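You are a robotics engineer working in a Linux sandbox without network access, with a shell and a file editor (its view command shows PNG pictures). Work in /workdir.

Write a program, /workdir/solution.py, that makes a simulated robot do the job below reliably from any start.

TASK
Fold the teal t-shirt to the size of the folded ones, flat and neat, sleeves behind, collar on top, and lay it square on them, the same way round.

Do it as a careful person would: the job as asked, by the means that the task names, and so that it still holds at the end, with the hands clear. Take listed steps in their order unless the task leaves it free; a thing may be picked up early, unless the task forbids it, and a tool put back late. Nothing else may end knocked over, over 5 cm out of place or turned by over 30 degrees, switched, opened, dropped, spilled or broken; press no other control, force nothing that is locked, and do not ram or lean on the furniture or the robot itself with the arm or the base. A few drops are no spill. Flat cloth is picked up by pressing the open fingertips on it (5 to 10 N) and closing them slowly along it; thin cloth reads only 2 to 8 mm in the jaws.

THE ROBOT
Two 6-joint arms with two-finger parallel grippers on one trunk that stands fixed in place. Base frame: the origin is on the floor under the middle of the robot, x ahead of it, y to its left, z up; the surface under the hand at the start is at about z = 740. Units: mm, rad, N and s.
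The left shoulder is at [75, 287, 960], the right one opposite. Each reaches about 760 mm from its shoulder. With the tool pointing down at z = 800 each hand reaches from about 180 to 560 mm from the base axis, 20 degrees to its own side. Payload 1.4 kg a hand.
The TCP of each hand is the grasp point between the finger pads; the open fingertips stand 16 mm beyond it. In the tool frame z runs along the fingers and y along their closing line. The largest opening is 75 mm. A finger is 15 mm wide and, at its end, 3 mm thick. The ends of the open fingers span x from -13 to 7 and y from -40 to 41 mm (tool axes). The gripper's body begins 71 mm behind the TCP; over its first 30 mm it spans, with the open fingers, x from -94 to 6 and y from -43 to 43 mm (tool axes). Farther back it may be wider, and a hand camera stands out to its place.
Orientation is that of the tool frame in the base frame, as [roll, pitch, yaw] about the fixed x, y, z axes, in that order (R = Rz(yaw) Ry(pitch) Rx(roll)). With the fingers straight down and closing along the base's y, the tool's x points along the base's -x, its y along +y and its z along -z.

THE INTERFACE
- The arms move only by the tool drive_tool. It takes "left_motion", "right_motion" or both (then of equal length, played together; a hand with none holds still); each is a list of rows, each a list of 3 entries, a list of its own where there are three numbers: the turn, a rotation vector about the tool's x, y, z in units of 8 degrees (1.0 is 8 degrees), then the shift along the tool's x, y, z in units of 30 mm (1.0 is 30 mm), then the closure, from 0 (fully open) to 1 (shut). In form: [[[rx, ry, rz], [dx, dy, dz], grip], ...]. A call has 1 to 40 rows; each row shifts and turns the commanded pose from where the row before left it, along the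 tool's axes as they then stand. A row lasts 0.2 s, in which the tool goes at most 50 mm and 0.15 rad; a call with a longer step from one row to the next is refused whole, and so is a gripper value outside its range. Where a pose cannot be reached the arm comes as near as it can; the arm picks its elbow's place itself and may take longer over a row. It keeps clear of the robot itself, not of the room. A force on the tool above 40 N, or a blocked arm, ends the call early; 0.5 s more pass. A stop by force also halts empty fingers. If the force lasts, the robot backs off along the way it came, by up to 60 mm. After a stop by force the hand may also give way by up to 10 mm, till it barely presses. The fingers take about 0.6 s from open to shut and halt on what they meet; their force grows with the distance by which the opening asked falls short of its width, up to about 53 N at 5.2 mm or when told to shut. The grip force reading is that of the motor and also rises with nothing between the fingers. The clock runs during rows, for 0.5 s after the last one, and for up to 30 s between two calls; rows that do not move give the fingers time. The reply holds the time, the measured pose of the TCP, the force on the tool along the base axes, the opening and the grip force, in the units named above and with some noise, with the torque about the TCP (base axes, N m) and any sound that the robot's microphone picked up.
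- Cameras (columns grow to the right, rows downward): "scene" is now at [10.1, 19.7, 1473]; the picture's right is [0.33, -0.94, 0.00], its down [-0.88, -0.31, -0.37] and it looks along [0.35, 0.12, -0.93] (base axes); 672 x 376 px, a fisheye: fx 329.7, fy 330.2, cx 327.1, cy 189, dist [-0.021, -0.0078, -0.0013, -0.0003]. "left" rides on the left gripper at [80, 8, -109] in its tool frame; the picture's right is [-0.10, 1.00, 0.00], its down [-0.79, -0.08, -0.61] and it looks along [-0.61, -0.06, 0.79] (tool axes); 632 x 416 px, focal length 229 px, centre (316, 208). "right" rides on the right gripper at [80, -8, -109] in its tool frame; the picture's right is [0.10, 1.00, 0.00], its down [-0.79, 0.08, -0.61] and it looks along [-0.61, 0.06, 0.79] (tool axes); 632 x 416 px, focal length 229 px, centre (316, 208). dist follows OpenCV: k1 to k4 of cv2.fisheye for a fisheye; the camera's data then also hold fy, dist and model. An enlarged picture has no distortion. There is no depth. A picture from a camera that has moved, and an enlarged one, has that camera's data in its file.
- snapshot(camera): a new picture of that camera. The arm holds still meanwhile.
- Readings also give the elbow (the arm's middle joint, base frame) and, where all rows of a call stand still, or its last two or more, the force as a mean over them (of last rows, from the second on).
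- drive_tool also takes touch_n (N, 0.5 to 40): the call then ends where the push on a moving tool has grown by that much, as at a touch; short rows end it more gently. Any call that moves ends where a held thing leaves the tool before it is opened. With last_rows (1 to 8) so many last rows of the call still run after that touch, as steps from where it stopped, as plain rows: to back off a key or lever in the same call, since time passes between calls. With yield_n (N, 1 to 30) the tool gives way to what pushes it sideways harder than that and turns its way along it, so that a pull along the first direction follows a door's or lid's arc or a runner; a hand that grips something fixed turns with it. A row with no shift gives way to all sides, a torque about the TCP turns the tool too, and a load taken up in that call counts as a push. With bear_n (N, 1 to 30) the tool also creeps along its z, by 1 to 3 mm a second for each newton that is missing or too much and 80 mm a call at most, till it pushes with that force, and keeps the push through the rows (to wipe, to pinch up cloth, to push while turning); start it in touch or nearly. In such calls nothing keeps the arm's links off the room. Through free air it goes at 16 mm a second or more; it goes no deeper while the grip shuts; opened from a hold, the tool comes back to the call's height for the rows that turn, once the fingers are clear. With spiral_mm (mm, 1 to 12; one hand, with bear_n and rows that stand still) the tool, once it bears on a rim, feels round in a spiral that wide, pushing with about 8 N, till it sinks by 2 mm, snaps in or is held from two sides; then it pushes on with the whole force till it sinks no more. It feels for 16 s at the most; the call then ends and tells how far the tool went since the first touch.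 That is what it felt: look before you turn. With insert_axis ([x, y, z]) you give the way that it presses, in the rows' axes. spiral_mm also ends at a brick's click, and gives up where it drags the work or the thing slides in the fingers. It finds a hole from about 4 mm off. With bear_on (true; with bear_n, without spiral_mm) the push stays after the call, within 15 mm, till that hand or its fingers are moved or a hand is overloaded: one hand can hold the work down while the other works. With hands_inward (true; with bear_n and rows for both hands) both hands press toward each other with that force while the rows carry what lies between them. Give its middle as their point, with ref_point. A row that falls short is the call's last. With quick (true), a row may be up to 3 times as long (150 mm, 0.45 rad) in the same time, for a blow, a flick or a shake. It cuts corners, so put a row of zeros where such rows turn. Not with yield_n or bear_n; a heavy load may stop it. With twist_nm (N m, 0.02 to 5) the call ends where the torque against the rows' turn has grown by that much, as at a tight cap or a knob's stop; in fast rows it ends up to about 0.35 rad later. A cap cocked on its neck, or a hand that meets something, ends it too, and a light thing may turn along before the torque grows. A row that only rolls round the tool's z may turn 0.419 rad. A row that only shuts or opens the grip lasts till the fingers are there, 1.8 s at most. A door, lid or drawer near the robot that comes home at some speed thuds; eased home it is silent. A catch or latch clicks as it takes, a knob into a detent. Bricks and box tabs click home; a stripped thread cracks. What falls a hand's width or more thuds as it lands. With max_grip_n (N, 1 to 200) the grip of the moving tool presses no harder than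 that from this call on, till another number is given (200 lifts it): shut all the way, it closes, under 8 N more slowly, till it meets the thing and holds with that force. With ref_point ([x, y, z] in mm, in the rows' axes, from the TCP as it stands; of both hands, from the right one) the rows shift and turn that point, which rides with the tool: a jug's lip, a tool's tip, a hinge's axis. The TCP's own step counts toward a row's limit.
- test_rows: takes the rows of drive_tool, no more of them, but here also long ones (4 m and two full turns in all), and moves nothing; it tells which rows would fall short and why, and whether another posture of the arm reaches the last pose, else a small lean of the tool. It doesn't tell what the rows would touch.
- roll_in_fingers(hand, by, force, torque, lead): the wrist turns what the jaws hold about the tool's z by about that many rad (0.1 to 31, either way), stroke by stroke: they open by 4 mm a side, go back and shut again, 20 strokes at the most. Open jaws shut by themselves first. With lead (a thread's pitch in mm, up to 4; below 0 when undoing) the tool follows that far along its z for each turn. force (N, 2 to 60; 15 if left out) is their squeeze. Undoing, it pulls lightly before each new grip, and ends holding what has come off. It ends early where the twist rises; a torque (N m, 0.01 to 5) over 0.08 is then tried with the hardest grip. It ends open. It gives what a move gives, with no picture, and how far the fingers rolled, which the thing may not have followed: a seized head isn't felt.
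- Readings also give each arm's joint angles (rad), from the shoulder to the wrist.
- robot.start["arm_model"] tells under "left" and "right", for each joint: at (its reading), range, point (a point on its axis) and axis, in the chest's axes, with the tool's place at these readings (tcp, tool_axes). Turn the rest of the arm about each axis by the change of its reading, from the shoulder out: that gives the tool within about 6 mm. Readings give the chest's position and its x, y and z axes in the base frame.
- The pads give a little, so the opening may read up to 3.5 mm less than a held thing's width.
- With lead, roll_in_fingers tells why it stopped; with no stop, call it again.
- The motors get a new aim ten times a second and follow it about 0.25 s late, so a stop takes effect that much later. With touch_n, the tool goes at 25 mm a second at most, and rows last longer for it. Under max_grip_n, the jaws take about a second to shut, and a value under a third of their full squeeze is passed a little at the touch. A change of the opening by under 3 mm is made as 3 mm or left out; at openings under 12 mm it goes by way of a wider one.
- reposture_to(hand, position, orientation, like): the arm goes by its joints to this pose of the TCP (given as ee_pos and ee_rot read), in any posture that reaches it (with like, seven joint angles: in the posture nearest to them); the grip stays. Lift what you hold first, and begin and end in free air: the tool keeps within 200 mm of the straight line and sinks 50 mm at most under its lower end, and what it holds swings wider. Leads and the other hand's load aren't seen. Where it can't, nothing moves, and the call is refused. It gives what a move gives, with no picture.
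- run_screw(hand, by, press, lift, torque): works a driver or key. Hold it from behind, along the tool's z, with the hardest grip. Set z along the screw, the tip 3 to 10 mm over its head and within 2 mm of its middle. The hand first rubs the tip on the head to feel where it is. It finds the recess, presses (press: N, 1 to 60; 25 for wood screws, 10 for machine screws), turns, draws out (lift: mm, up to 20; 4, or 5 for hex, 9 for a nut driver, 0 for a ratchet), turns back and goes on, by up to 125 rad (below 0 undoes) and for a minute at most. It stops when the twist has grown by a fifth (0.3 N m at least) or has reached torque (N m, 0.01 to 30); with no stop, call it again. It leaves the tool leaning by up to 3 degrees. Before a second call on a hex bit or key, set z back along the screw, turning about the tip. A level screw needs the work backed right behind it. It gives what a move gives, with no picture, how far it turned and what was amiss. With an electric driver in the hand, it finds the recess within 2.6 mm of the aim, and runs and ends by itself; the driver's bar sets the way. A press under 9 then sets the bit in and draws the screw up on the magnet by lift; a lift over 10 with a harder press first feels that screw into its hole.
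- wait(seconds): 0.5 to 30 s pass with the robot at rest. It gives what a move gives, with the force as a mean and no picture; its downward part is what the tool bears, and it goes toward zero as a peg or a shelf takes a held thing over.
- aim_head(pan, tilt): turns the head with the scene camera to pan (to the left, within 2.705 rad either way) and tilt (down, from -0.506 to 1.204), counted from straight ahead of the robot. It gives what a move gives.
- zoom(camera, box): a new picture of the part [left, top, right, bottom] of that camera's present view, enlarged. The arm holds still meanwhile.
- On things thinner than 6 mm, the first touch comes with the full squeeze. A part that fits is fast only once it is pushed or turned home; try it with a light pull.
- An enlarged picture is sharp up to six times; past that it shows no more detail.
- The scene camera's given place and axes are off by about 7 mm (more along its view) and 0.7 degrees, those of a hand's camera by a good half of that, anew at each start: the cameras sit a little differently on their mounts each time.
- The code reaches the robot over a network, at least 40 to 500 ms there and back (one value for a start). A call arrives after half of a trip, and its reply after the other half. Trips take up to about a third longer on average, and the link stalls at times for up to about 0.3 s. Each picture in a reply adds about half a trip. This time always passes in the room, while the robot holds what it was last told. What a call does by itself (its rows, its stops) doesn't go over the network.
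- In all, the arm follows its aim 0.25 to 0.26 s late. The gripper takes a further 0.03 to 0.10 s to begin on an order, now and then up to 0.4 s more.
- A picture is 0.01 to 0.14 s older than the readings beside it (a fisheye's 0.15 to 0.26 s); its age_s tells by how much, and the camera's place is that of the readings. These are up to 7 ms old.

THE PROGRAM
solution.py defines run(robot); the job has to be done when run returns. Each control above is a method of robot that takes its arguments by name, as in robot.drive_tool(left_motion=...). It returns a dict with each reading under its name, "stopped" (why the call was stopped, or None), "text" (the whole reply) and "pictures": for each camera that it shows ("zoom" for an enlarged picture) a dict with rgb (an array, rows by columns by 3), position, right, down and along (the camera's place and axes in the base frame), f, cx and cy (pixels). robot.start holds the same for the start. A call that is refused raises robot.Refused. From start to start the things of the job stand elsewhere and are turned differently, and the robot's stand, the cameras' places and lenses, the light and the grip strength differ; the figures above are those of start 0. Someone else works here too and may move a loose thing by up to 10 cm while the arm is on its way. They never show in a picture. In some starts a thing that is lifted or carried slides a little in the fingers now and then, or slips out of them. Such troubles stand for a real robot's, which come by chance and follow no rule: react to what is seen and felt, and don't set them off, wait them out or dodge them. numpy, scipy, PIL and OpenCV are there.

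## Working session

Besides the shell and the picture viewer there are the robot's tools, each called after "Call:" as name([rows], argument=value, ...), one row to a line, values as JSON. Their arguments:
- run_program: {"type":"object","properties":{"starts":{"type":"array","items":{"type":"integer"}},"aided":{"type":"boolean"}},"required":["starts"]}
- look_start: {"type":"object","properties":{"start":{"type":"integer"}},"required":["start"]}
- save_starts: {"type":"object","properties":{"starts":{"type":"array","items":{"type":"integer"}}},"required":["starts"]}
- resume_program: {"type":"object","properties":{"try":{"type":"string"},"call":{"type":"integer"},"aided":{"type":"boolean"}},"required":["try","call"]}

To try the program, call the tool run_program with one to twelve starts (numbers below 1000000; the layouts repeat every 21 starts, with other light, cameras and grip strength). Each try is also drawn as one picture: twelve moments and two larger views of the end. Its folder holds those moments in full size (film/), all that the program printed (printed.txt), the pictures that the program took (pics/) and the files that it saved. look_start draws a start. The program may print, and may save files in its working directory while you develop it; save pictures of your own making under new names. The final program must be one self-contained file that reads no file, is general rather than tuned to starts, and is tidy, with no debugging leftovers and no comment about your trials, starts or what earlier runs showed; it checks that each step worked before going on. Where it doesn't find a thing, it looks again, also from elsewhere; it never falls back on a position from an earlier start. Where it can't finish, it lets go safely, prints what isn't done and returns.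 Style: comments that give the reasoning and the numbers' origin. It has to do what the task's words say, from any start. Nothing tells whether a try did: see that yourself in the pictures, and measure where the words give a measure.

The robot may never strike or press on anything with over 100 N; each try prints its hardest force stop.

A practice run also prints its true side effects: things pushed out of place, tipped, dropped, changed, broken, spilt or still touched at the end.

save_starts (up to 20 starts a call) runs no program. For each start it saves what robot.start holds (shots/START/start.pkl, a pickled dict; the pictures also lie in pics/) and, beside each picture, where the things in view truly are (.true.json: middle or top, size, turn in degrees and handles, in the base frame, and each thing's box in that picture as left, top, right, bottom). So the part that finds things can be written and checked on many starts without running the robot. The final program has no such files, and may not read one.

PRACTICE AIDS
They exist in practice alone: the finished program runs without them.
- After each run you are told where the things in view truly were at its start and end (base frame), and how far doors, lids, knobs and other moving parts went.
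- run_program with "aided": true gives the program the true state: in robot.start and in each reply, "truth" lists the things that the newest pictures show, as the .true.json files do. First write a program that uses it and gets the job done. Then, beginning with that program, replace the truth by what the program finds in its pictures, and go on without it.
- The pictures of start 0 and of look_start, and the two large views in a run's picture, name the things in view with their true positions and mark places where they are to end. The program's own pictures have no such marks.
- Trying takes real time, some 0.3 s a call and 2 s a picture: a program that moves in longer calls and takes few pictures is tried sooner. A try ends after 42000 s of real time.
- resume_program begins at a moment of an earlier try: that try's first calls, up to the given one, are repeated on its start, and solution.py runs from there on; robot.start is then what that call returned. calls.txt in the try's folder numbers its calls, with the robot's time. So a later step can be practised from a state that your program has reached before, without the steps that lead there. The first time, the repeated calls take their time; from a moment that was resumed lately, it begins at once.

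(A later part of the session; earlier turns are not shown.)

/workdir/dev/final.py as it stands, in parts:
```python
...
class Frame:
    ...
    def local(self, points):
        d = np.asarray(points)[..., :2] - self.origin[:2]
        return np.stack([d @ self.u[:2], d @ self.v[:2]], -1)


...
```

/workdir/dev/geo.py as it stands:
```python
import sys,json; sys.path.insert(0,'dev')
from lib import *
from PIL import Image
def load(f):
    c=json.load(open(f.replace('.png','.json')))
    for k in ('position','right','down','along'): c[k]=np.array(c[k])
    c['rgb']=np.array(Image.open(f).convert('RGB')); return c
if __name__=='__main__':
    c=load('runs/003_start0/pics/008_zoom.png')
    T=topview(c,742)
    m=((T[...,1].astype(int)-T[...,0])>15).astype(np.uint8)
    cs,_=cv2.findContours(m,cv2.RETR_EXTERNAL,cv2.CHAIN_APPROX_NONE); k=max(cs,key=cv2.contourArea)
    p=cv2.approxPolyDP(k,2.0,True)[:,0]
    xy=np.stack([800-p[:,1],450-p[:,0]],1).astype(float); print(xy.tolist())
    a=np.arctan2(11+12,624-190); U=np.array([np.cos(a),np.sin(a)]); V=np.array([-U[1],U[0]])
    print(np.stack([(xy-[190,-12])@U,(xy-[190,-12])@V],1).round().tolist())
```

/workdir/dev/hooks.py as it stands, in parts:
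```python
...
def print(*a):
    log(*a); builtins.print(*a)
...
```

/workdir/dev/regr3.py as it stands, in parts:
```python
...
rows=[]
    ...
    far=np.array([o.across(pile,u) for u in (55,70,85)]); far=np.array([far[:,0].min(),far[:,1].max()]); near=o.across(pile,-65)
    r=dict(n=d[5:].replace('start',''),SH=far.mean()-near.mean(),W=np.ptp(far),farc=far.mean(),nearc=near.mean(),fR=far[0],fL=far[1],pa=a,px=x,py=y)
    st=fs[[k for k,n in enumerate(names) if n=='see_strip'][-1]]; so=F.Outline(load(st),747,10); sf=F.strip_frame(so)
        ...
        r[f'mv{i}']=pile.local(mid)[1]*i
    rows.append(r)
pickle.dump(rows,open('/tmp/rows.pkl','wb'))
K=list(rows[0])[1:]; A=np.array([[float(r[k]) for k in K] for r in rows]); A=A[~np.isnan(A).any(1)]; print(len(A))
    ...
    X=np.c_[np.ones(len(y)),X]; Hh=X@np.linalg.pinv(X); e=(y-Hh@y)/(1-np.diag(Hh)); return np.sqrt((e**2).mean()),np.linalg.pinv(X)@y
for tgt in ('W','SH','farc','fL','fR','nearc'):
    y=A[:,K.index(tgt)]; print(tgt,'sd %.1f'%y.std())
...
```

Call:
run_program(starts=[966,968,969,970,972,973,975,977,979,981,983,985])

```text
start 966: the program ran to its end; ended at 196 s after 93 calls; force stops 0; side effects: guest pile was pushed out of place; picture: runs/052_start966/film.png
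truly, at the start (base frame, mm): teal t-shirt middle [421.0, 0.0, 742.0], its own corners (two of the hem, then the upper outer ends) [[199.0, -178.0, 742.0], [181.0, 155.0, 742.0], [523.0, 259.0, 743.0], [549.0, -246.0, 743.0]], the middle of its top edge [624.0, 11.0, 742.0], 100% lying open; folded white t-shirt middle [337.0, -409.0, 771.0], turned -73.0 degrees; folded yellow t-shirt middle [346.0, -398.0, 750.0], turned -75.0 degrees
truly, at the end (base frame, mm): teal t-shirt middle [331.0, -315.0, 796.0], its own corners (two of the hem, then the upper outer ends) [[409.0, -262.0, 786.0], [407.0, -326.0, 786.0], [404.0, -274.0, 791.0], [398.0, -342.0, 798.0]], the middle of its top edge [450.0, -305.0, 783.0], 28% lying open; folded white t-shirt middle [348.0, -314.0, 771.0], turned -85.0 degrees; folded yellow t-shirt middle [360.0, -307.0, 750.0], turned -88.0 degrees
Folded to [235. 198.] mm on a pile of [230. 189.] mm; near, right, far and left edge stand out by [5. 5. 1. 4.] mm.
Done.

start 968: the program ran to its end; ended at 210 s after 97 calls; force stops 0; side effects: guest pile was pushed out of place; picture: runs/052_start968/film.png
truly, at the start (base frame, mm): teal t-shirt middle [421.0, 0.0, 742.0], its own corners (two of the hem, then the upper outer ends) [[199.0, -178.0, 742.0], [181.0, 155.0, 742.0], [523.0, 259.0, 743.0], [549.0, -246.0, 743.0]], the middle of its top edge [624.0, 11.0, 742.0], 100% lying open; folded white t-shirt middle [340.0, -376.0, 771.0], turned -108.0 degrees; folded yellow t-shirt middle [350.0, -374.0, 750.0], turned -111.0 degrees
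truly, at the end (base frame, mm): teal t-shirt middle [342.0, -318.0, 794.0], its own corners (two of the hem, then the upper outer ends) [[445.0, -323.0, 791.0], [436.0, -345.0, 789.0], [410.0, -291.0, 792.0], [398.0, -351.0, 799.0]], the middle of its top edge [452.0, -307.0, 793.0], 27% lying open; folded white t-shirt middle [351.0, -324.0, 771.0], turned -95.0 degrees; folded yellow t-shirt middle [361.0, -326.0, 750.0], turned -97.0 degrees
Folded to [223. 211.] mm on a pile of [228. 186.] mm; near, right, far and left edge stand out by [-4.  1. -1. 24.] mm.
Done.

start 969: the program ran to its end; ended at 212 s after 98 calls; force stops 0; side effects: guest pile was pushed out of place; picture: runs/052_start969/film.png
truly, at the start (base frame, mm): teal t-shirt middle [448.0, -11.0, 742.0], its own corners (two of the hem, then the upper outer ends) [[225.0, -189.0, 742.0], [208.0, 144.0, 742.0], [550.0, 247.0, 743.0], [576.0, -257.0, 743.0]], the middle of its top edge [651.0, 0.0, 742.0], 100% lying open; folded white t-shirt middle [410.0, -454.0, 771.0], turned -76.0 degrees; folded yellow t-shirt middle [420.0, -441.0, 750.0], turned -79.0 degrees
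truly, at the end (base frame, mm): teal t-shirt middle [412.0, -305.0, 795.0], its own corners (two of the hem, then the upper outer ends) [[502.0, -230.0, 786.0], [501.0, -320.0, 785.0], [454.0, -236.0, 795.0], [489.0, -328.0, 796.0]], the middle of its top edge [523.0, -324.0, 771.0], 27% lying open; folded white t-shirt middle [402.0, -305.0, 771.0], turned -84.0 degrees; folded yellow t-shirt middle [414.0, -297.0, 750.0], turned -86.0 degrees
Folded to [234. 196.] mm on a pile of [231. 189.] mm; near, right, far and left edge stand out by [-14.   5.  17.   2.] mm.
Done.

start 970: the program ran to its end; ended at 228 s after 103 calls; force stops 0; side effects: none; picture: runs/052_start970/film.png
truly, at the start (base frame, mm): teal t-shirt middle [501.0, 118.0, 742.0], its own corners (two of the hem, then the upper outer ends) [[291.0, -75.0, 742.0], [252.0, 256.0, 742.0], [586.0, 382.0, 743.0], [644.0, -119.0, 743.0]], the middle of its top edge [702.0, 141.0, 742.0], 100% lying open; folded white t-shirt middle [415.0, -307.0, 771.0], turned -93.0 degrees; folded yellow t-shirt middle [425.0, -308.0, 750.0], turned -96.0 degrees
truly, at the end (base frame, mm): teal t-shirt middle [401.0, -275.0, 795.0], its own corners (two of the hem, then the upper outer ends) [[508.0, -239.0, 787.0], [504.0, -329.0, 788.0], [465.0, -250.0, 793.0], [433.0, -337.0, 806.0]], the middle of its top edge [511.0, -271.0, 786.0], 27% lying open; folded white t-shirt middle [412.0, -281.0, 771.0], turned -94.0 degrees; folded yellow t-shirt middle [423.0, -282.0, 750.0], turned -96.0 degrees
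Folded to [229. 201.] mm on a pile of [226. 187.] mm; near, right, far and left edge stand out by [ 0.  3.  3. 11.] mm.
Done.

start 972: the program ran to its end; ended at 215 s after 96 calls; force stops 0; side effects: guest pile was pushed out of place; picture: runs/052_start972/film.png
truly, at the start (base frame, mm): teal t-shirt middle [421.0, 0.0, 742.0], its own corners (two of the hem, then the upper outer ends) [[199.0, -178.0, 742.0], [181.0, 154.0, 742.0], [523.0, 258.0, 743.0], [549.0, -246.0, 743.0]], the middle of its top edge [624.0, 11.0, 742.0], 100% lying open; folded white t-shirt middle [353.0, -408.0, 771.0], turned -105.0 degrees; folded yellow t-shirt middle [362.0, -408.0, 750.0], turned -107.0 degrees
truly, at the end (base frame, mm): teal t-shirt middle [337.0, -321.0, 796.0], its own corners (two of the hem, then the upper outer ends) [[444.0, -284.0, 790.0], [439.0, -373.0, 792.0], [382.0, -306.0, 790.0], [387.0, -363.0, 803.0]], the middle of its top edge [447.0, -331.0, 790.0], 27% lying open; folded white t-shirt middle [349.0, -323.0, 771.0], turned -94.0 degrees; folded yellow t-shirt middle [359.0, -324.0, 750.0], turned -97.0 degrees
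Folded to [233. 195.] mm on a pile of [227. 189.] mm; near, right, far and left edge stand out by [3. 0. 2. 6.] mm.
Done.

start 973: the program ran to its end; ended at 206 s after 105 calls; force stops 0; side effects: guest pile was pushed out of place; picture: runs/052_start973/film.png
truly, at the start (base frame, mm): teal t-shirt middle [527.0, 133.0, 742.0], its own corners (two of the hem, then the upper outer ends) [[305.0, -46.0, 742.0], [287.0, 287.0, 742.0], [628.0, 391.0, 743.0], [655.0, -113.0, 743.0]], the middle of its top edge [730.0, 143.0, 742.0], 100% lying open; folded white t-shirt middle [458.0, -290.0, 771.0], turned -103.0 degrees; folded yellow t-shirt middle [468.0, -291.0, 750.0], turned -105.0 degrees
truly, at the end (base frame, mm): teal t-shirt middle [440.0, -205.0, 797.0], its own corners (two of the hem, then the upper outer ends) [[520.0, -159.0, 789.0], [540.0, -227.0, 785.0], [487.0, -198.0, 790.0], [480.0, -273.0, 802.0]], the middle of its top edge [555.0, -206.0, 783.0], 26% lying open
Folded to [233. 179.] mm on a pile of [231. 189.] mm; near, right, far and left edge stand out by [ 3. -4. -1. -6.] mm.
Done.

start 975: the program ran to its end; ended at 214 s after 105 calls; force stops 0; side effects: guest pile was pushed out of place; picture: runs/052_start975/film.png
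truly, at the start (base frame, mm): teal t-shirt middle [521.0, 50.0, 742.0], its own corners (two of the hem, then the upper outer ends) [[299.0, -128.0, 742.0], [281.0, 204.0, 742.0], [623.0, 308.0, 743.0], [649.0, -196.0, 743.0]], the middle of its top edge [724.0, 61.0, 742.0], 100% lying open; folded white t-shirt middle [481.0, -329.0, 771.0], turned -103.0 degrees; folded yellow t-shirt middle [491.0, -330.0, 750.0], turned -106.0 degrees
truly, at the end (base frame, mm): teal t-shirt middle [470.0, -205.0, 795.0], its own corners (two of the hem, then the upper outer ends) [[578.0, -176.0, 786.0], [562.0, -218.0, 786.0], [524.0, -142.0, 797.0], [525.0, -260.0, 800.0]], the middle of its top edge [578.0, -231.0, 784.0], 26% lying open
Folded to [230. 182.] mm on a pile of [226. 189.] mm; near, right, far and left edge stand out by [-2. -1.  5. -5.] mm.
Done.

start 977: the program ran to its end; ended at 189 s after 98 calls; force stops 0; side effects: none; picture: runs/052_start977/film.png
truly, at the start (base frame, mm): teal t-shirt middle [451.0, 48.0, 742.0], its own corners (two of the hem, then the upper outer ends) [[217.0, -115.0, 742.0], [222.0, 218.0, 742.0], [569.0, 299.0, 743.0], [562.0, -206.0, 743.0]], the middle of its top edge [654.0, 45.0, 742.0], 100% lying open; folded white t-shirt middle [337.0, -369.0, 771.0], turned -98.0 degrees; folded yellow t-shirt middle [347.0, -373.0, 750.0], turned -101.0 degrees
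truly, at the end (base frame, mm): teal t-shirt middle [353.0, -322.0, 797.0], its own corners (two of the hem, then the upper outer ends) [[445.0, -305.0, 786.0], [430.0, -308.0, 791.0], [419.0, -292.0, 795.0], [394.0, -385.0, 800.0]], the middle of its top edge [463.0, -355.0, 779.0], 26% lying open; folded white t-shirt middle [349.0, -321.0, 771.0], turned -95.0 degrees; folded yellow t-shirt middle [359.0, -323.0, 750.0], turned -97.0 degrees
Folded to [229. 187.] mm on a pile of [225. 185.] mm; near, right, far and left edge stand out by [-16.   4.  20.  -3.] mm.
Done.

start 979: the program ran to its end; ended at 202 s after 103 calls; force stops 0; side effects: guest pile was pushed out of place; picture: runs/052_start979/film.png
truly, at the start (base frame, mm): teal t-shirt middle [421.0, 100.0, 742.0], its own corners (two of the hem, then the upper outer ends) [[199.0, -78.0, 742.0], [181.0, 254.0, 742.0], [523.0, 358.0, 743.0], [549.0, -146.0, 743.0]], the middle of its top edge [624.0, 111.0, 742.0], 100% lying open; folded white t-shirt middle [276.0, -231.0, 771.0], turned -88.0 degrees; folded yellow t-shirt middle [286.0, -227.0, 750.0], turned -91.0 degrees
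truly, at the end (base frame, mm): teal t-shirt middle [331.0, -241.0, 795.0], its own corners (two of the hem, then the upper outer ends) [[425.0, -200.0, 787.0], [410.0, -230.0, 786.0], [389.0, -179.0, 798.0], [397.0, -281.0, 798.0]], the middle of its top edge [447.0, -222.0, 783.0], 27% lying open; folded white t-shirt middle [353.0, -233.0, 771.0], turned -83.0 degrees; folded yellow t-shirt middle [364.0, -223.0, 750.0], turned -86.0 degrees
Folded to [231. 185.] mm on a pile of [225. 186.] mm; near, right, far and left edge stand out by [11.  2. -5. -3.] mm.
Done.

start 981: the program ran to its end; ended at 246 s after 115 calls; force stops 0; side effects: guest pile was pushed out of place; picture: runs/052_start981/film.png
truly, at the start (base frame, mm): teal t-shirt middle [465.0, -51.0, 742.0], its own corners (two of the hem, then the upper outer ends) [[241.0, -227.0, 742.0], [227.0, 105.0, 742.0], [568.0, 206.0, 743.0], [591.0, -298.0, 743.0]], the middle of its top edge [668.0, -42.0, 742.0], 100% lying open; folded white t-shirt middle [362.0, -482.0, 771.0], turned -77.0 degrees; folded yellow t-shirt middle [373.0, -470.0, 750.0], turned -80.0 degrees
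truly, at the end (base frame, mm): teal t-shirt middle [354.0, -329.0, 797.0], its own corners (two of the hem, then the upper outer ends) [[444.0, -331.0, 786.0], [434.0, -309.0, 798.0], [443.0, -294.0, 794.0], [400.0, -374.0, 808.0]], the middle of its top edge [466.0, -308.0, 793.0], 25% lying open; folded white t-shirt middle [360.0, -316.0, 771.0], turned -84.0 degrees; folded yellow t-shirt middle [372.0, -308.0, 750.0], turned -87.0 degrees
Folded to [229. 185.] mm on a pile of [233. 190.] mm; near, right, far and left edge stand out by [ -5.   6.   2. -11.] mm.
Done.

start 983: the program ran to its end; ended at 192 s after 97 calls; force stops 0; side effects: none; picture: runs/052_start983/film.png
truly, at the start (base frame, mm): teal t-shirt middle [471.0, 101.0, 742.0], its own corners (two of the hem, then the upper outer ends) [[249.0, -78.0, 742.0], [231.0, 255.0, 742.0], [573.0, 359.0, 743.0], [599.0, -146.0, 743.0]], the middle of its top edge [674.0, 111.0, 742.0], 100% lying open; folded white t-shirt middle [372.0, -275.0, 771.0], turned -99.0 degrees; folded yellow t-shirt middle [382.0, -278.0, 750.0], turned -101.0 degrees
truly, at the end (base frame, mm): teal t-shirt middle [361.0, -272.0, 794.0], its own corners (two of the hem, then the upper outer ends) [[456.0, -273.0, 791.0], [459.0, -303.0, 787.0], [428.0, -273.0, 792.0], [395.0, -327.0, 797.0]], the middle of its top edge [472.0, -281.0, 787.0], 27% lying open; folded white t-shirt middle [372.0, -275.0, 771.0], turned -99.0 degrees; folded yellow t-shirt middle [382.0, -278.0, 750.0], turned -101.0 degrees
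Folded to [224. 188.] mm on a pile of [223. 185.] mm; near, right, far and left edge stand out by [ 1. -1.  0.  4.] mm.
Done.

start 985: the program ran to its end; ended at 217 s after 101 calls; force stops 0; side effects: guest pile was pushed out of place; picture: runs/052_start985/film.png
truly, at the start (base frame, mm): teal t-shirt middle [416.0, -50.0, 742.0], its own corners (two of the hem, then the upper outer ends) [[199.0, -235.0, 742.0], [172.0, 97.0, 742.0], [510.0, 210.0, 743.0], [551.0, -293.0, 743.0]], the middle of its top edge [618.0, -34.0, 742.0], 100% lying open; folded white t-shirt middle [324.0, -491.0, 771.0], turned -79.0 degrees; folded yellow t-shirt middle [335.0, -479.0, 750.0], turned -82.0 degrees
truly, at the end (base frame, mm): teal t-shirt middle [345.0, -338.0, 800.0], its own corners (two of the hem, then the upper outer ends) [[437.0, -317.0, 783.0], [427.0, -339.0, 788.0], [411.0, -261.0, 783.0], [390.0, -386.0, 809.0]], the middle of its top edge [463.0, -324.0, 796.0], 24% lying open; folded white t-shirt middle [352.0, -327.0, 771.0], turned -86.0 degrees; folded yellow t-shirt middle [364.0, -321.0, 750.0], turned -89.0 degrees
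Folded to [227. 177.] mm on a pile of [230. 188.] mm; near, right, far and left edge stand out by [ -5.   0.   2. -10.] mm.
Done.
```

```bash
cd /workdir && cp dev/final.py dev/final_052.py && grep -H "SPLAY" runs/052*/log.txt | sed 's/runs.052_start//;s/.log.txt//' | tr '\n' ';'; echo; python3 dev/regr.py 052 v | cut -c1-160 | head -16; python3 dev/over.py 052 6 1.0 faults 797
```

```text
966:  SPLAY 31.0 9.0;968:  SPLAY 12.0 9.0;969:  SPLAY 12.0 24.0;970:  SPLAY 27.0 12.0;972:  SPLAY 25.0 11.0;973:  SPLAY 31.0 12.0;975:  SPLAY 8.0 12.0;977:  SPLAY 7.0 28.0;979:  SPLAY 17.0 10.0;981:  SPLAY 2.0 2.0;983:  SPLAY 14.0 9.0;985:  SPLAY 2.0 18.0;
            FL    FR     W shear    sw    ww    ws    wh  ssun   inL   inR   slL   slR    du    jL    jR   gap    dz  roll   spL   spR    px    py    pa
052_966     11     5   197     2    44   166   169   168    -7    33    39    12    12     1     7     6    18    -1    32    29     4   340  -326     5
052_968     31    15   210     4    38   167   165   163    -1    36    36    14    10    -1     6     6    20     0    62    11     6   351  -324    -5
052_969     10    12   195   -15    47   167   170   162   -12    36    37    14     8     3     7     7    23     1    61    10    17   402  -308     6
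052_970     17    15   200     1    41   166   161   172     3    37    39    15    11     2     7     7    20    -6    55    24     6   406  -276    -5
052_972     11     7   194    -2    45   177   168   175    -7    37    36    13     9    -0     7     9    25    -6    49    22     7   336  -336    -3
052_973      5    -2   176    -0    41   162   166   173    -1    37    35    24    15    -3     8     7    17    -7    49    25     7   453  -216    -4
052_975      4    13   182    -5    41   165   164   164   -10    39    37    12    10     2     8     7    18    -2    62     8     8   472  -210    -4
052_977    -12    21   175   -17    41   159   166   160    -8    38    36    12    10     4     8     8    20     4    62     9    24   327  -328    -4
052_979     12     9   184    -4    39   166   167   166    -2    38    37    14    10    -3     7     8    20     0    30    13     6   350  -233     9
052_981      1    18   182   -10    39   153   165   136    -3    37    37    16    10    10     5     8    20     1    64     2    -2   370  -330     6
052_983     12    14   188     3    40   169   162   169    -5    38    37    14    14     1     7     7    21    -6    53    11     1   357  -267    -8
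052_985     13    12   177    -7    42   153   161   139   -10    39    38    15    12     6     5     7    20    -3    66     3    13   332  -331     4
mean        10    12   188    -4    41   164   165   162    -5    37    37    15    11     2     7     7    20    -2    54    14     8   375  -290    -0
sd         9.6   5.8  10.5   6.7   2.7   6.4   2.9  12.0   4.4   1.6   1.1   3.1   1.9   3.5   0.8   0.6   2.0   3.4  11.5   8.5   6.7  46.2  46.1   5.3
            FL    FR     W shear    sw    ww    ws    wh  ssun   inL   inR   slL   slR    du    jL    jR   gap    dz  roll   spL   spR    px    py    pa 12
(660, 1740, 3)
```

View /workdir/pics/sheet.png

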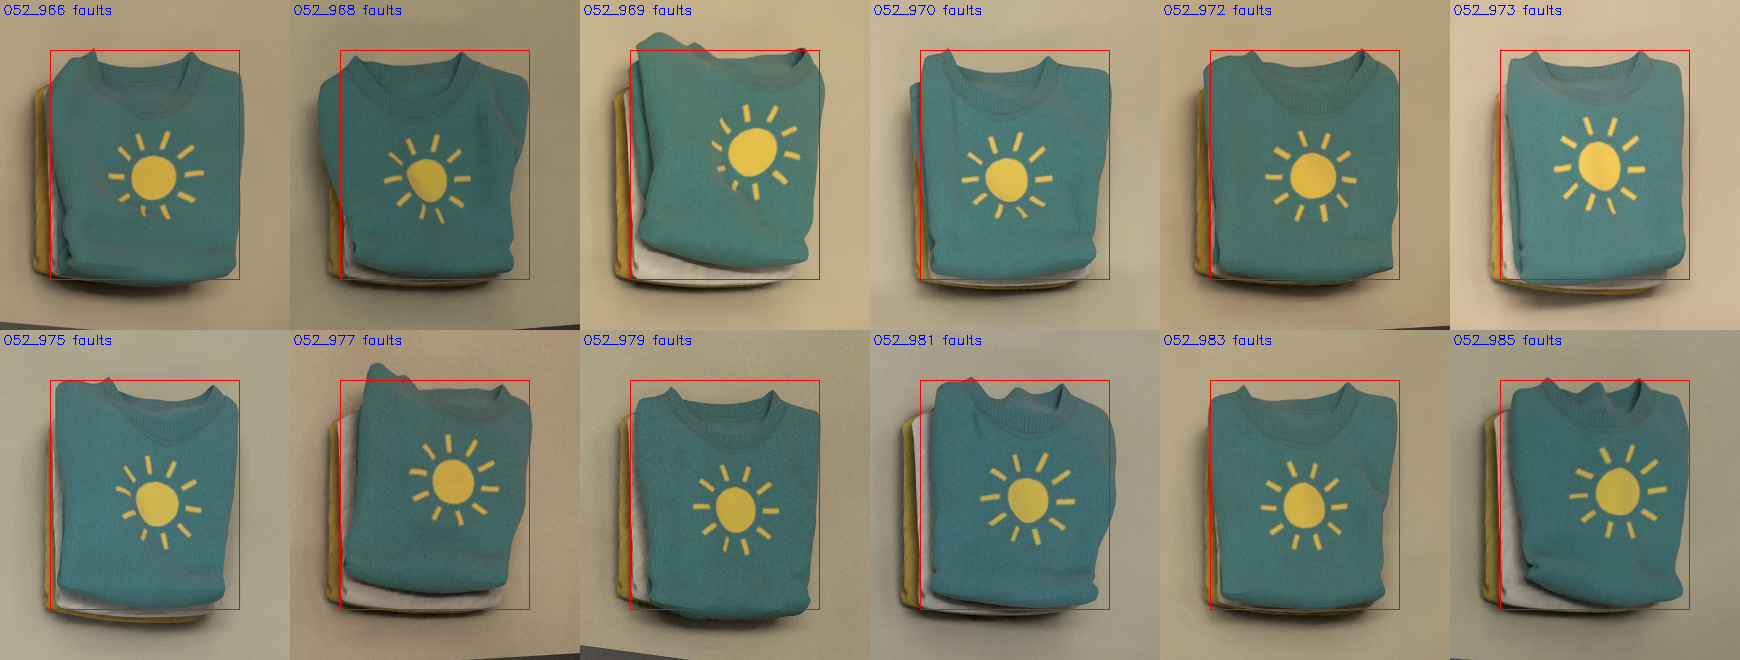

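```bash
cd /workdir && python3 - <<'EOF'
s=open('dev/regr3.py').read()
s=s.replace("fR=far[0],fL=far[1],pa=a","fR=far[0],fL=far[1],horn=horn,pa=a")
s=s.replace("    r=dict(n=d[5:]","    uv=pile.local(o.points); horn=uv[uv[:,1]>far[1]-45,0].max()-uv[uv[:,1]<far[0]+45,0].max()\n    r=dict(n=d[5:]")
s=s.replace("for tgt in ('W','SH','farc','fL','fR','nearc'):","for tgt in ('W','SH','horn'):").replace("K[6:]","K[7:]")
s=s.replace("    rows.append(r)","""    D=[[np.array(eval(g)) for g in m] for m in re.findall(r'lay '+two,parts[2])]
    for nm,sl_ in dict(A=slice(1,4),B=slice(4,7),C=slice(9,12)).items():
        dd=np.mean([q[0]-q[5] for q in D[sl_]],0); r[f'dz{nm}1']=dd[2]; r[f'du{nm}1']=dd@pile.u
    rows.append(r)""")
s+="""
y=A[:,K.index('horn')]; print('horn mean',y.mean()); print(sorted(((round(np.corrcoef(A[:,i],y)[0,1],2),k) for i,k in enumerate(K) if A[:,i].std()>0),key=lambda q:-abs(q[0]))[:22])
"""
open('dev/regr3.py','w').write(s)
EOF
python3 dev/regr3.py 043,044,045,048,050,052 | sed 's/np.float64//g'; python3 - <<'EOF'
import pickle
R=pickle.load(open('/tmp/rows.pkl','rb'))
for r in sorted(R,key=lambda r:r['horn']): print(r['n'],*(f'{k} {r[k]:3.0f}' for k in ('horn','SH','cb0','ce0','dup','dz0','dzA1','dzB1','duA1','duB1','roll1','spL1','spR1','ssun','jL','jR')))
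EOF
```

```text
numpy/_core/fromnumeric.py:3860: RuntimeWarning: Mean of empty slice.
  return _methods._mean(a, axis=axis, dtype=dtype,
numpy/_core/_methods.py:144: RuntimeWarning: invalid value encountered in scalar divide
  ret = ret.dtype.type(ret / rcount)
Traceback (most recent call last):
  File "/workdir/dev/regr3.py", line 37, in <module>
    dd=np.mean([q[0]-q[5] for q in D[sl_]],0); r[f'dz{nm}1']=dd[2]; r[f'du{nm}1']=dd@pile.u
                                                             ~~^^^
IndexError: invalid index to scalar variable.
Traceback (most recent call last):
  File "<stdin>", line 3, in <module>
  File "<stdin>", line 3, in <lambda>
KeyError: 'horn'
```

```bash
cd /workdir && sed -i 's/dd=np.mean(\[q\[0\]-q\[5\] for q in D\[sl_\]\],0)/dd=np.mean([q[0]-q[5] for q in (D[sl_] if len(D)>9 else [D[dict(A=0,B=min(1,len(D)-1),C=-1)[nm]]])],0)/' dev/regr3.py && python3 dev/regr3.py 043,044,045,048,050,052 | sed 's/np.float64//g'; python3 - <<'EOF'
import pickle
R=pickle.load(open('/tmp/rows.pkl','rb'))
for r in sorted(R,key=lambda r:r['horn']): print(r['n'],*(f'{k} {r[k]:3.0f}' for k in ('horn','SH','cb0','ce0','dup','dzA1','dzB1','duA1','duB1','roll1','spL1','spR1','ssun','jL','jR')))
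EOF
```

```text
68
W sd 11.5
     wa0:9.1 spR0:8.9 inL:8.9 Rd0:8.8 [128.8   0.5  -0.4  -0.9  -0.2]
     wa0:9.1 spR1:8.8 we1:8.5 roll1:7.9 [82.4  0.3 -0.5  0.2  0.4]
SH sd 8.6
     ce0:7.3 spR0:7.0 dz0:7.0 inR:7.0 [28.4  0.7  0.4 -0.8 -0.8]
     ce0:7.3 spR0:7.0 dzB1:7.0 pa:7.0 [ 0.   0.6  0.6  0.4 -0.3]
horn sd 10.3
     ce0:9.5 ssun:8.5 jR:8.4 slR:8.2 [34.  -0.7  0.8 -3.  -0.5]
     ce0:9.5 ssun:8.5 jR:8.4 slR:8.2 [34.  -0.7  0.8 -3.  -0.5]
horn mean 7.671916882906188
[((1.0), 'horn'), ((-0.73), 'SH'), ((-0.73), 'farc'), ((-0.64), 'fR'), ((-0.56), 'fL'), ((-0.45), 'ce0'), ((-0.44), 'cc0'), ((-0.43), 'cb0'), ((0.4), 'ssun'), ((-0.37), 'Le0'), ((-0.36), 'cd0'), ((-0.36), 'cd1'), ((-0.35), 'ca0'), ((-0.35), 'Lc0'), ((-0.35), 'Ld0'), ((-0.35), 'Ld1'), ((-0.34), 'Lb0'), ((-0.32), 'Ra1'), ((-0.32), 'cc1'), ((-0.31), 'ce1'), ((-0.3), 'Rb1'), ((0.28), 'pa')]
044_828 horn -16 SH  10 cb0   1 ce0  -4 dup   3 dzA1   4 dzB1  -1 duA1   5 duB1   6 roll1  67 spL1   6 spR1   5 ssun  -1 jL   8 jR   9
050_930 horn -12 SH   2 cb0  -6 ce0  -6 dup   5 dzA1   0 dzB1  -3 duA1   2 duB1   2 roll1  56 spL1  18 spR1  10 ssun -16 jL   6 jR   8
048_898 horn -11 SH  10 cb0  -4 ce0  -4 dup   1 dzA1   0 dzB1  -0 duA1   1 duB1   2 roll1  54 spL1  17 spR1   7 ssun -10 jL   6 jR   7
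050_941 horn -10 SH   6 cb0   4 ce0   3 dup   4 dzA1   1 dzB1  -4 duA1   2 duB1   1 roll1  51 spL1  10 spR1   3 ssun -11 jL   7 jR   8
048_902 horn -10 SH   9 cb0   0 ce0   4 dup  -0 dzA1   0 dzB1  -3 duA1   2 duB1   3 roll1  59 spL1  15 spR1   8 ssun  -5 jL   7 jR   7
048_888 horn  -9 SH   9 cb0  -2 ce0  -4 dup   3 dzA1   1 dzB1  -3 duA1   0 duB1   1 roll1  53 spL1  16 spR1   8 ssun -11 jL   7 jR   8
043_782 horn  -6 SH  17 cb0  -5 ce0  -2 dup  -3 dzA1  -5 dzB1   2 duA1  -1 duB1  -1 roll1  46 spL1  17 spR1  16 ssun  -5 jL   8 jR   7
048_894 horn  -5 SH  11 cb0   4 ce0   4 dup  -1 dzA1   5 dzB1  -3 duA1   3 duB1   2 roll1  55 spL1  20 spR1   7 ssun -10 jL   6 jR   7
050_926 horn  -3 SH  22 cb0   0 ce0  10 dup  -4 dzA1   0 dzB1  -3 duA1  -1 duB1   0 roll1  68 spL1  12 spR1   2 ssun  -1 jL   7 jR   7
045_849 horn  -2 SH   3 cb0  -6 ce0  -8 dup   4 dzA1   8 dzB1  -8 duA1   8 duB1  -0 roll1  58 spL1  11 spR1   4 ssun -17 jL   8 jR   9
052_972 horn  -2 SH   2 cb0  -0 ce0   0 dup  -0 dzA1   1 dzB1  -5 duA1   2 duB1   0 roll1  49 spL1  22 spR1   7 ssun  -7 jL   7 jR   9
043_778 horn  -2 SH  16 cb0  -8 ce0  -8 dup  -0 dzA1  -4 dzB1  -3 duA1   1 duB1  -0 roll1  38 spL1  18 spR1  13 ssun  -3 jL   6 jR   7
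050_937 horn  -1 SH   3 cb0  -2 ce0  -4 dup   3 dzA1  -1 dzB1   0 duA1  -1 duB1  -3 roll1  30 spL1  10 spR1   4 ssun  -9 jL   7 jR   7
048_891 horn  -1 SH   6 cb0 -13 ce0 -13 dup   2 dzA1   2 dzB1  -2 duA1   3 duB1   3 roll1  66 spL1  11 spR1   5 ssun   4 jL   7 jR   7
044_812 horn  -0 SH   3 cb0   0 ce0  -4 dup  -1 dzA1  10 dzB1   3 duA1   5 duB1   0 roll1  72 spL1  -1 spR1  -3 ssun  -6 jL   7 jR   8
052_973 horn  -0 SH   3 cb0   4 ce0  11 dup  -3 dzA1   2 dzB1  -4 duA1   3 duB1   3 roll1  49 spL1  25 spR1   7 ssun  -1 jL   8 jR   7
045_853 horn   0 SH   1 cb0  -4 ce0  -3 dup   3 dzA1  -6 dzB1  -4 duA1   1 duB1   0 roll1  30 spL1  14 spR1   5 ssun -14 jL   6 jR   7
052_983 horn   0 SH  -1 cb0  -3 ce0  -3 dup   1 dzA1   1 dzB1  -2 duA1   3 duB1   2 roll1  53 spL1  11 spR1   1 ssun  -5 jL   7 jR   7
043_797 horn   0 SH  10 cb0   2 ce0   4 dup   4 dzA1  11 dzB1   0 duA1   5 duB1   5 roll1  64 spL1  17 spR1  17 ssun -12 jL   7 jR   7
045_857 horn   0 SH  -3 cb0   0 ce0   2 dup   4 dzA1   5 dzB1 -13 duA1   2 duB1  -6 roll1  52 spL1  14 spR1   4 ssun -18 jL   6 jR   7
048_896 horn   1 SH   3 cb0  -7 ce0  -6 dup   1 dzA1  -1 dzB1  -4 duA1   1 duB1  -1 roll1  53 spL1  16 spR1   5 ssun -10 jL   7 jR   7
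045_841 horn   1 SH  -4 cb0  -9 ce0 -12 dup  -1 dzA1  -1 dzB1  -3 duA1   4 duB1  -1 roll1  43 spL1  13 spR1   4 ssun -11 jL   6 jR   7
045_840 horn   2 SH   1 cb0  -4 ce0  -3 dup   5 dzA1   4 dzB1 -10 duA1   5 duB1  -1 roll1  52 spL1  18 spR1   6 ssun -13 jL   7 jR   7
050_931 horn   2 SH  12 cb0  -2 ce0   2 dup  -1 dzA1   0 dzB1  -2 duA1   1 duB1   3 roll1  65 spL1  13 spR1   7 ssun  -1 jL   8 jR   8
045_851 horn   4 SH  -5 cb0 -15 ce0 -17 dup   2 dzA1   2 dzB1  -9 duA1   2 duB1  -2 roll1  57 spL1  17 spR1   5 ssun -13 jL   7 jR   7
045_843 horn   4 SH   5 cb0  -6 ce0  -6 dup  -1 dzA1  11 dzB1  -7 duA1   7 duB1   0 roll1  63 spL1  18 spR1   6 ssun -11 jL   9 jR   6
048_886 horn   5 SH  -4 cb0  -5 ce0  -6 dup   0 dzA1   1 dzB1  -2 duA1   1 duB1   1 roll1  54 spL1  14 spR1   7 ssun -14 jL   7 jR   7
052_985 horn   5 SH   1 cb0 -14 ce0 -10 dup   6 dzA1   2 dzB1  -3 duA1   2 duB1   2 roll1  66 spL1   3 spR1  13 ssun -10 jL   5 jR   7
043_787 horn   6 SH   9 cb0   0 ce0   0 dup   1 dzA1   8 dzB1  -6 duA1   6 duB1  -2 roll1  62 spL1  18 spR1  17 ssun   2 jL   7 jR   6
052_979 horn   6 SH   2 cb0  -2 ce0  -4 dup  -3 dzA1   0 dzB1   0 duA1   1 duB1  -1 roll1  30 spL1  13 spR1   6 ssun  -2 jL   7 jR   8
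045_858 horn   7 SH   4 cb0  -6 ce0  -8 dup   0 dzA1   7 dzB1 -10 duA1   8 duB1  -3 roll1  56 spL1  15 spR1   5 ssun  -4 jL   6 jR   6
052_975 horn   7 SH  -5 cb0  -7 ce0  -8 dup   2 dzA1   2 dzB1  -2 duA1   2 duB1   4 roll1  62 spL1   8 spR1   8 ssun -10 jL   8 jR   7
043_784 horn   7 SH   7 cb0  -0 ce0   1 dup  -1 dzA1   8 dzB1  -8 duA1   6 duB1   1 roll1  59 spL1  19 spR1  16 ssun   3 jL   6 jR   6
048_882 horn   8 SH   2 cb0  -6 ce0  -2 dup  -1 dzA1   0 dzB1  -2 duA1  -1 duB1   0 roll1  50 spL1  19 spR1   9 ssun  -5 jL   8 jR   6
052_966 horn   8 SH   3 cb0   6 ce0   4 dup   1 dzA1   0 dzB1  -1 duA1   2 duB1  -1 roll1  32 spL1  29 spR1   4 ssun  -7 jL   7 jR   6
048_884 horn   9 SH  -3 cb0  -1 ce0  -3 dup  -1 dzA1   0 dzB1  -2 duA1   4 duB1   5 roll1  56 spL1  13 spR1   5 ssun -10 jL   6 jR   6
052_968 horn   9 SH   8 cb0  -2 ce0  -2 dup  -1 dzA1   0 dzB1  -2 duA1   2 duB1   2 roll1  62 spL1  11 spR1   6 ssun  -1 jL   6 jR   6
050_928 horn   9 SH   1 cb0   1 ce0  -2 dup   8 dzA1   0 dzB1  -2 duA1   2 duB1   2 roll1  53 spL1  11 spR1   3 ssun  -5 jL   7 jR   7
048_890 horn  10 SH  -5 cb0  -7 ce0  -6 dup  -1 dzA1   1 dzB1   0 duA1  -1 duB1   2 roll1  63 spL1  10 spR1   2 ssun  -2 jL   6 jR   9
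044_836 horn  10 SH  -9 cb0  -4 ce0  -4 dup   2 dzA1  12 dzB1 -16 duA1   7 duB1  -4 roll1  54 spL1   9 spR1   6 ssun  -4 jL   7 jR   7
043_793 horn  10 SH   2 cb0  -2 ce0  -4 dup  -2 dzA1   3 dzB1  -9 duA1   2 duB1  -1 roll1  56 spL1  20 spR1  16 ssun  -3 jL   7 jR   8
043_786 horn  11 SH  10 cb0  -8 ce0 -10 dup   3 dzA1   5 dzB1  -8 duA1   5 duB1  -1 roll1  63 spL1  16 spR1  17 ssun  -1 jL   7 jR   7
043_796 horn  11 SH  -4 cb0  -1 ce0  -4 dup   2 dzA1  -5 dzB1  -3 duA1  -0 duB1  -2 roll1  40 spL1  18 spR1  15 ssun  -3 jL   8 jR   8
045_855 horn  12 SH  -9 cb0 -14 ce0 -16 dup   7 dzA1   6 dzB1  -5 duA1   8 duB1   3 roll1  49 spL1  15 spR1   6 ssun  -4 jL   7 jR   7
044_837 horn  12 SH   3 cb0  -2 ce0  -2 dup   1 dzA1  11 dzB1  -2 duA1   6 duB1  -0 roll1  59 spL1   9 spR1   6 ssun  -2 jL   7 jR   7
043_781 horn  12 SH   1 cb0  -4 ce0  -4 dup  -1 dzA1  18 dzB1 -12 duA1   7 duB1   2 roll1  58 spL1  16 spR1  14 ssun   1 jL   5 jR   7
050_933 horn  13 SH  -8 cb0 -13 ce0 -16 dup   2 dzA1  -1 dzB1   0 duA1   2 duB1   3 roll1  63 spL1  11 spR1   5 ssun  -8 jL   7 jR   7
048_885 horn  13 SH  -4 cb0 -10 ce0 -13 dup   6 dzA1   2 dzB1  -2 duA1   3 duB1   3 roll1  63 spL1   8 spR1   1 ssun  -7 jL   6 jR   6
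050_935 horn  14 SH -17 cb0 -14 ce0 -16 dup   2 dzA1  -1 dzB1  -2 duA1   1 duB1   2 roll1  55 spL1   7 spR1  -1 ssun -14 jL   6 jR   8
043_777 horn  14 SH   3 cb0 -11 ce0 -14 dup   4 dzA1  -1 dzB1  -5 duA1   3 duB1  -0 roll1  54 spL1  20 spR1  16 ssun  -2 jL   8 jR   7
043_792 horn  15 SH -13 cb0 -10 ce0 -11 dup   5 dzA1  -4 dzB1  -7 duA1  -3 duB1  -0 roll1  49 spL1  20 spR1  15 ssun  -6 jL   7 jR   7
052_981 horn  16 SH  -8 cb0  -7 ce0 -17 dup  10 dzA1   2 dzB1  -2 duA1   1 duB1   1 roll1  64 spL1   2 spR1  -2 ssun  -3 jL   5 jR   8
052_969 horn  16 SH  -1 cb0 -10 ce0  -9 dup   3 dzA1   1 dzB1  -2 duA1   0 duB1   2 roll1  61 spL1  10 spR1  17 ssun -12 jL   7 jR   7
048_900 horn  16 SH  -7 cb0  -4 ce0  -4 dup   0 dzA1   2 dzB1   0 duA1   3 duB1   3 roll1  60 spL1  14 spR1   6 ssun  -1 jL   8 jR   9
045_842 horn  16 SH  -3 cb0 -10 ce0 -15 dup   2 dzA1  16 dzB1 -13 duA1   4 duB1  -5 roll1  54 spL1  16 spR1   4 ssun   1 jL   7 jR   7
044_820 horn  16 SH  -7 cb0  -0 ce0   0 dup  -2 dzA1   7 dzB1 -10 duA1   7 duB1  -3 roll1  51 spL1   8 spR1   6 ssun  -1 jL   6 jR   6
052_970 horn  17 SH   1 cb0   1 ce0   4 dup   2 dzA1   1 dzB1  -4 duA1   3 duB1   3 roll1  55 spL1  24 spR1   6 ssun   3 jL   7 jR   7
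043_779 horn  18 SH  -2 cb0 -16 ce0 -16 dup  -1 dzA1   9 dzB1  -9 duA1   7 duB1  -2 roll1  63 spL1  15 spR1  15 ssun   0 jL   7 jR   6
044_832 horn  18 SH   5 cb0  -2 ce0  -1 dup  -2 dzA1  -6 dzB1  -2 duA1  -1 duB1  -2 roll1  32 spL1   9 spR1   7 ssun  -0 jL   8 jR   6
050_939 horn  20 SH  -6 cb0  -8 ce0  -8 dup   2 dzA1   4 dzB1  -2 duA1   0 duB1   1 roll1  58 spL1  19 spR1  10 ssun  -2 jL   7 jR   8
052_977 horn  21 SH -16 cb0 -17 ce0 -18 dup   4 dzA1   1 dzB1  -2 duA1   0 duB1  -0 roll1  62 spL1   9 spR1  24 ssun  -8 jL   8 jR   8
050_927 horn  22 SH -18 cb0  -4 ce0  -5 dup  -3 dzA1   0 dzB1  -1 duA1   1 duB1   2 roll1  54 spL1  12 spR1   4 ssun  -8 jL   6 jR   7
044_824 horn  23 SH -11 cb0  -4 ce0  -4 dup  -3 dzA1   6 dzB1  -9 duA1   5 duB1  -3 roll1  55 spL1  10 spR1   6 ssun  -3 jL   7 jR   7
045_845 horn  23 SH -11 cb0  -6 ce0 -10 dup   2 dzA1  -2 dzB1   1 duA1   5 duB1  -2 roll1  45 spL1  14 spR1   4 ssun  -1 jL   6 jR   6
050_924 horn  25 SH  -9 cb0 -12 ce0 -13 dup   5 dzA1   1 dzB1  -2 duA1   2 duB1   1 roll1  48 spL1  19 spR1   8 ssun   2 jL   6 jR   7
045_859 horn  28 SH -20 cb0 -14 ce0 -18 dup   0 dzA1   5 dzB1 -10 duA1   7 duB1  -2 roll1  54 spL1  15 spR1   3 ssun  -3 jL   7 jR   7
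050_943 horn  29 SH -10 cb0  -9 ce0 -12 dup   3 dzA1  -1 dzB1  -3 duA1   1 duB1  -0 roll1  44 spL1  14 spR1   8 ssun  -1 jL   7 jR   7
044_809 horn  31 SH -15 cb0  -6 ce0  -8 dup   2 dzA1   3 dzB1  -3 duA1   5 duB1  -1 roll1  65 spL1   6 spR1  -1 ssun  -4 jL   6 jR   7
```

```bash
cd /workdir && for s in 969 977 979; do grep -A9 -m1 "PIC align" runs/052_start$s/log.txt | cut -c1-140; grep Folded runs/052_start$s/log.txt; done; for d in runs/052*; do echo $d $(grep HELD $d/log.txt | tr -d '\n') $(grep -o 'by \[.*\]' $d/log.txt); done; python3 dev/over.py 052 8 0.8 align 797
```

```text
PIC align
  HELD [3.8 3.7]
[93 t=197] align | l 328,-254,825 a-85,56,11 e1,4,1 F2,-3,-0 w6.0 | r 340,-368,822 a-85,-39,10 e3,2,-1 F2,-2,-1 w6.9
PIC align
  HELD [4.6 2.2]
[95 t=204] release | l 318,-254,819 a-85,56,10 e-3,5,-0 F0,-1,1 w28.1 | r 332,-367,817 a-85,-39,10 e1,3,0 F2,-0,-1 w27.8
[96 t=206] release | l 316,-218,902 a-84,57,10 e0,1,3 F-1,-1,-2 w28.1 | r 339,-411,893 a-85,-38,10 e4,-0,-4 F1,0,-1 w27.8
[97 t=211] travel | l 291,443,880 a0,0,-0 e1,3,0 F3,1,0 w28.1 | r 271,-616,878 a-31,-0,0 e1,4,-2 F2,-4,0 w27.8
PIC faults
Folded to [234. 196.] mm on a pile of [231. 189.] mm; near, right, far and left edge stand out by [-14.   5.  17.   2.] mm.
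Folded to [234. 196.] mm on a pile of [231. 189.] mm; near, right, far and left edge stand out by [-14.   5.  17.   2.] mm.
PIC align
  HELD [ 4.5 -1.1]
[93 t=179] align | l 256,-270,826 a-95,59,12 e-3,-6,18 F1,-7,0 w7.1 | r 252,-368,821 a-95,-46,9 e1,9,5 F2,3,-1 w7.5
PIC align
  HELD [ 5. -3.]
[95 t=181] release | l 249,-263,812 a-95,57,11 e-4,1,10 F0,-1,2 w28.2 | r 245,-374,811 a-94,-44,10 e0,3,2 F1,0,0 w27.5
[96 t=183] release | l 257,-222,886 a-93,57,10 e2,1,5 F1,0,-2 w28.2 | r 245,-416,885 a-94,-43,11 e3,0,-5 F1,-1,-1 w27.5
[97 t=189] travel | l 292,445,885 a-1,0,0 e2,5,5 F2,0,0 w28.2 | r 271,-616,876 a-31,-1,0 e1,4,-4 F2,-3,1 w27.5
PIC faults
Folded to [229. 187.] mm on a pile of [225. 185.] mm; near, right, far and left edge stand out by [-16.   4.  20.  -3.] mm.
Folded to [229. 187.] mm on a pile of [225. 185.] mm; near, right, far and left edge stand out by [-16.   4.  20.  -3.] mm.
PIC align
  HELD [13.5  9.8]
[96 t=181] align | l 262,-193,824 a-82,56,11 e2,-2,8 F1,-2,0 w6.6 | r 280,-300,821 a-82,-26,11 e2,2,-1 F3,1,-1 w7.7
[97 t=182] settle | r 277,-299,824 a-82,-26,11 e3,1,-0 F1,-2,-2 w7.7
PIC align
  HELD [10.4  4.8]
[99 t=184] align | l 248,-197,823 a-82,56,11 e1,-2,6 F1,-2,0 w6.6 | r 265,-304,823 a-82,-26,10 e4,0,-1 F2,0,-2 w7.7
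[100 t=195] release | l 239,-196,815 a-82,56,10 e-1,-0,5 F1,1,1 w28.0 | r 255,-305,817 a-82,-25,9 e-0,-1,-1 F1,0,1 w28.3
[101 t=197] release | l 238,-160,896 a-81,57,11 e4,-4,6 F-0,-0,-2 w28.0 | r 267,-347,892 a-82,-25,10 e6,-3,-5 F-1,1,-1 w28.3
[102 t=201] travel | l 292,437,887 a1,1,-0 e2,-3,7 F-0,0,1 w28.0 | r 268,-618,879 a-31,0,0 e-2,2,-1 F-2,2,0 w28.3
Folded to [231. 185.] mm on a pile of [225. 186.] mm; near, right, far and left edge stand out by [11.  2. -5. -3.] mm.
runs/052_start966 HELD [11.5 0.4] HELD [-1.2 -1. ] by [5. 5. 1. 4.]
runs/052_start968 HELD [18.6 3.8] HELD [0. 3.7] by [-4. 1. -1. 24.]
runs/052_start969 HELD [3.8 3.7] HELD [4.6 2.2] by [-14. 5. 17. 2.]
runs/052_start970 HELD [ 5.3 -5.2] HELD [-1.5 0.8] by [ 0. 3. 3. 11.]
runs/052_start972 HELD [22.6 4.1] HELD [2.8 5.7] by [3. 0. 2. 6.]
runs/052_start973 HELD [ 6.7 -0.2] HELD [1.6 0.3] by [ 3. -4. -1. -6.]
runs/052_start975 HELD [ 9.4 -0.9] HELD [ 0.9 -0.8] by [-2. -1. 5. -5.]
runs/052_start977 HELD [ 4.5 -1.1] HELD [ 5. -3.] by [-16. 4. 20. -3.]
runs/052_start979 HELD [13.5 9.8] HELD [10.4 4.8] by [11. 2. -5. -3.]
runs/052_start981 HELD [10.8 -8.4] HELD [ 5.6 -9.5] by [ -5. 6. 2. -11.]
runs/052_start983 HELD [9.1 2.5] HELD [0.3 2.7] by [ 1. -1. 0. 4.]
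runs/052_start985 HELD [14.3 -3.3] HELD [ 3.9 -3.4] by [ -5. 0. 2. -10.]
(528, 1856, 3)
```

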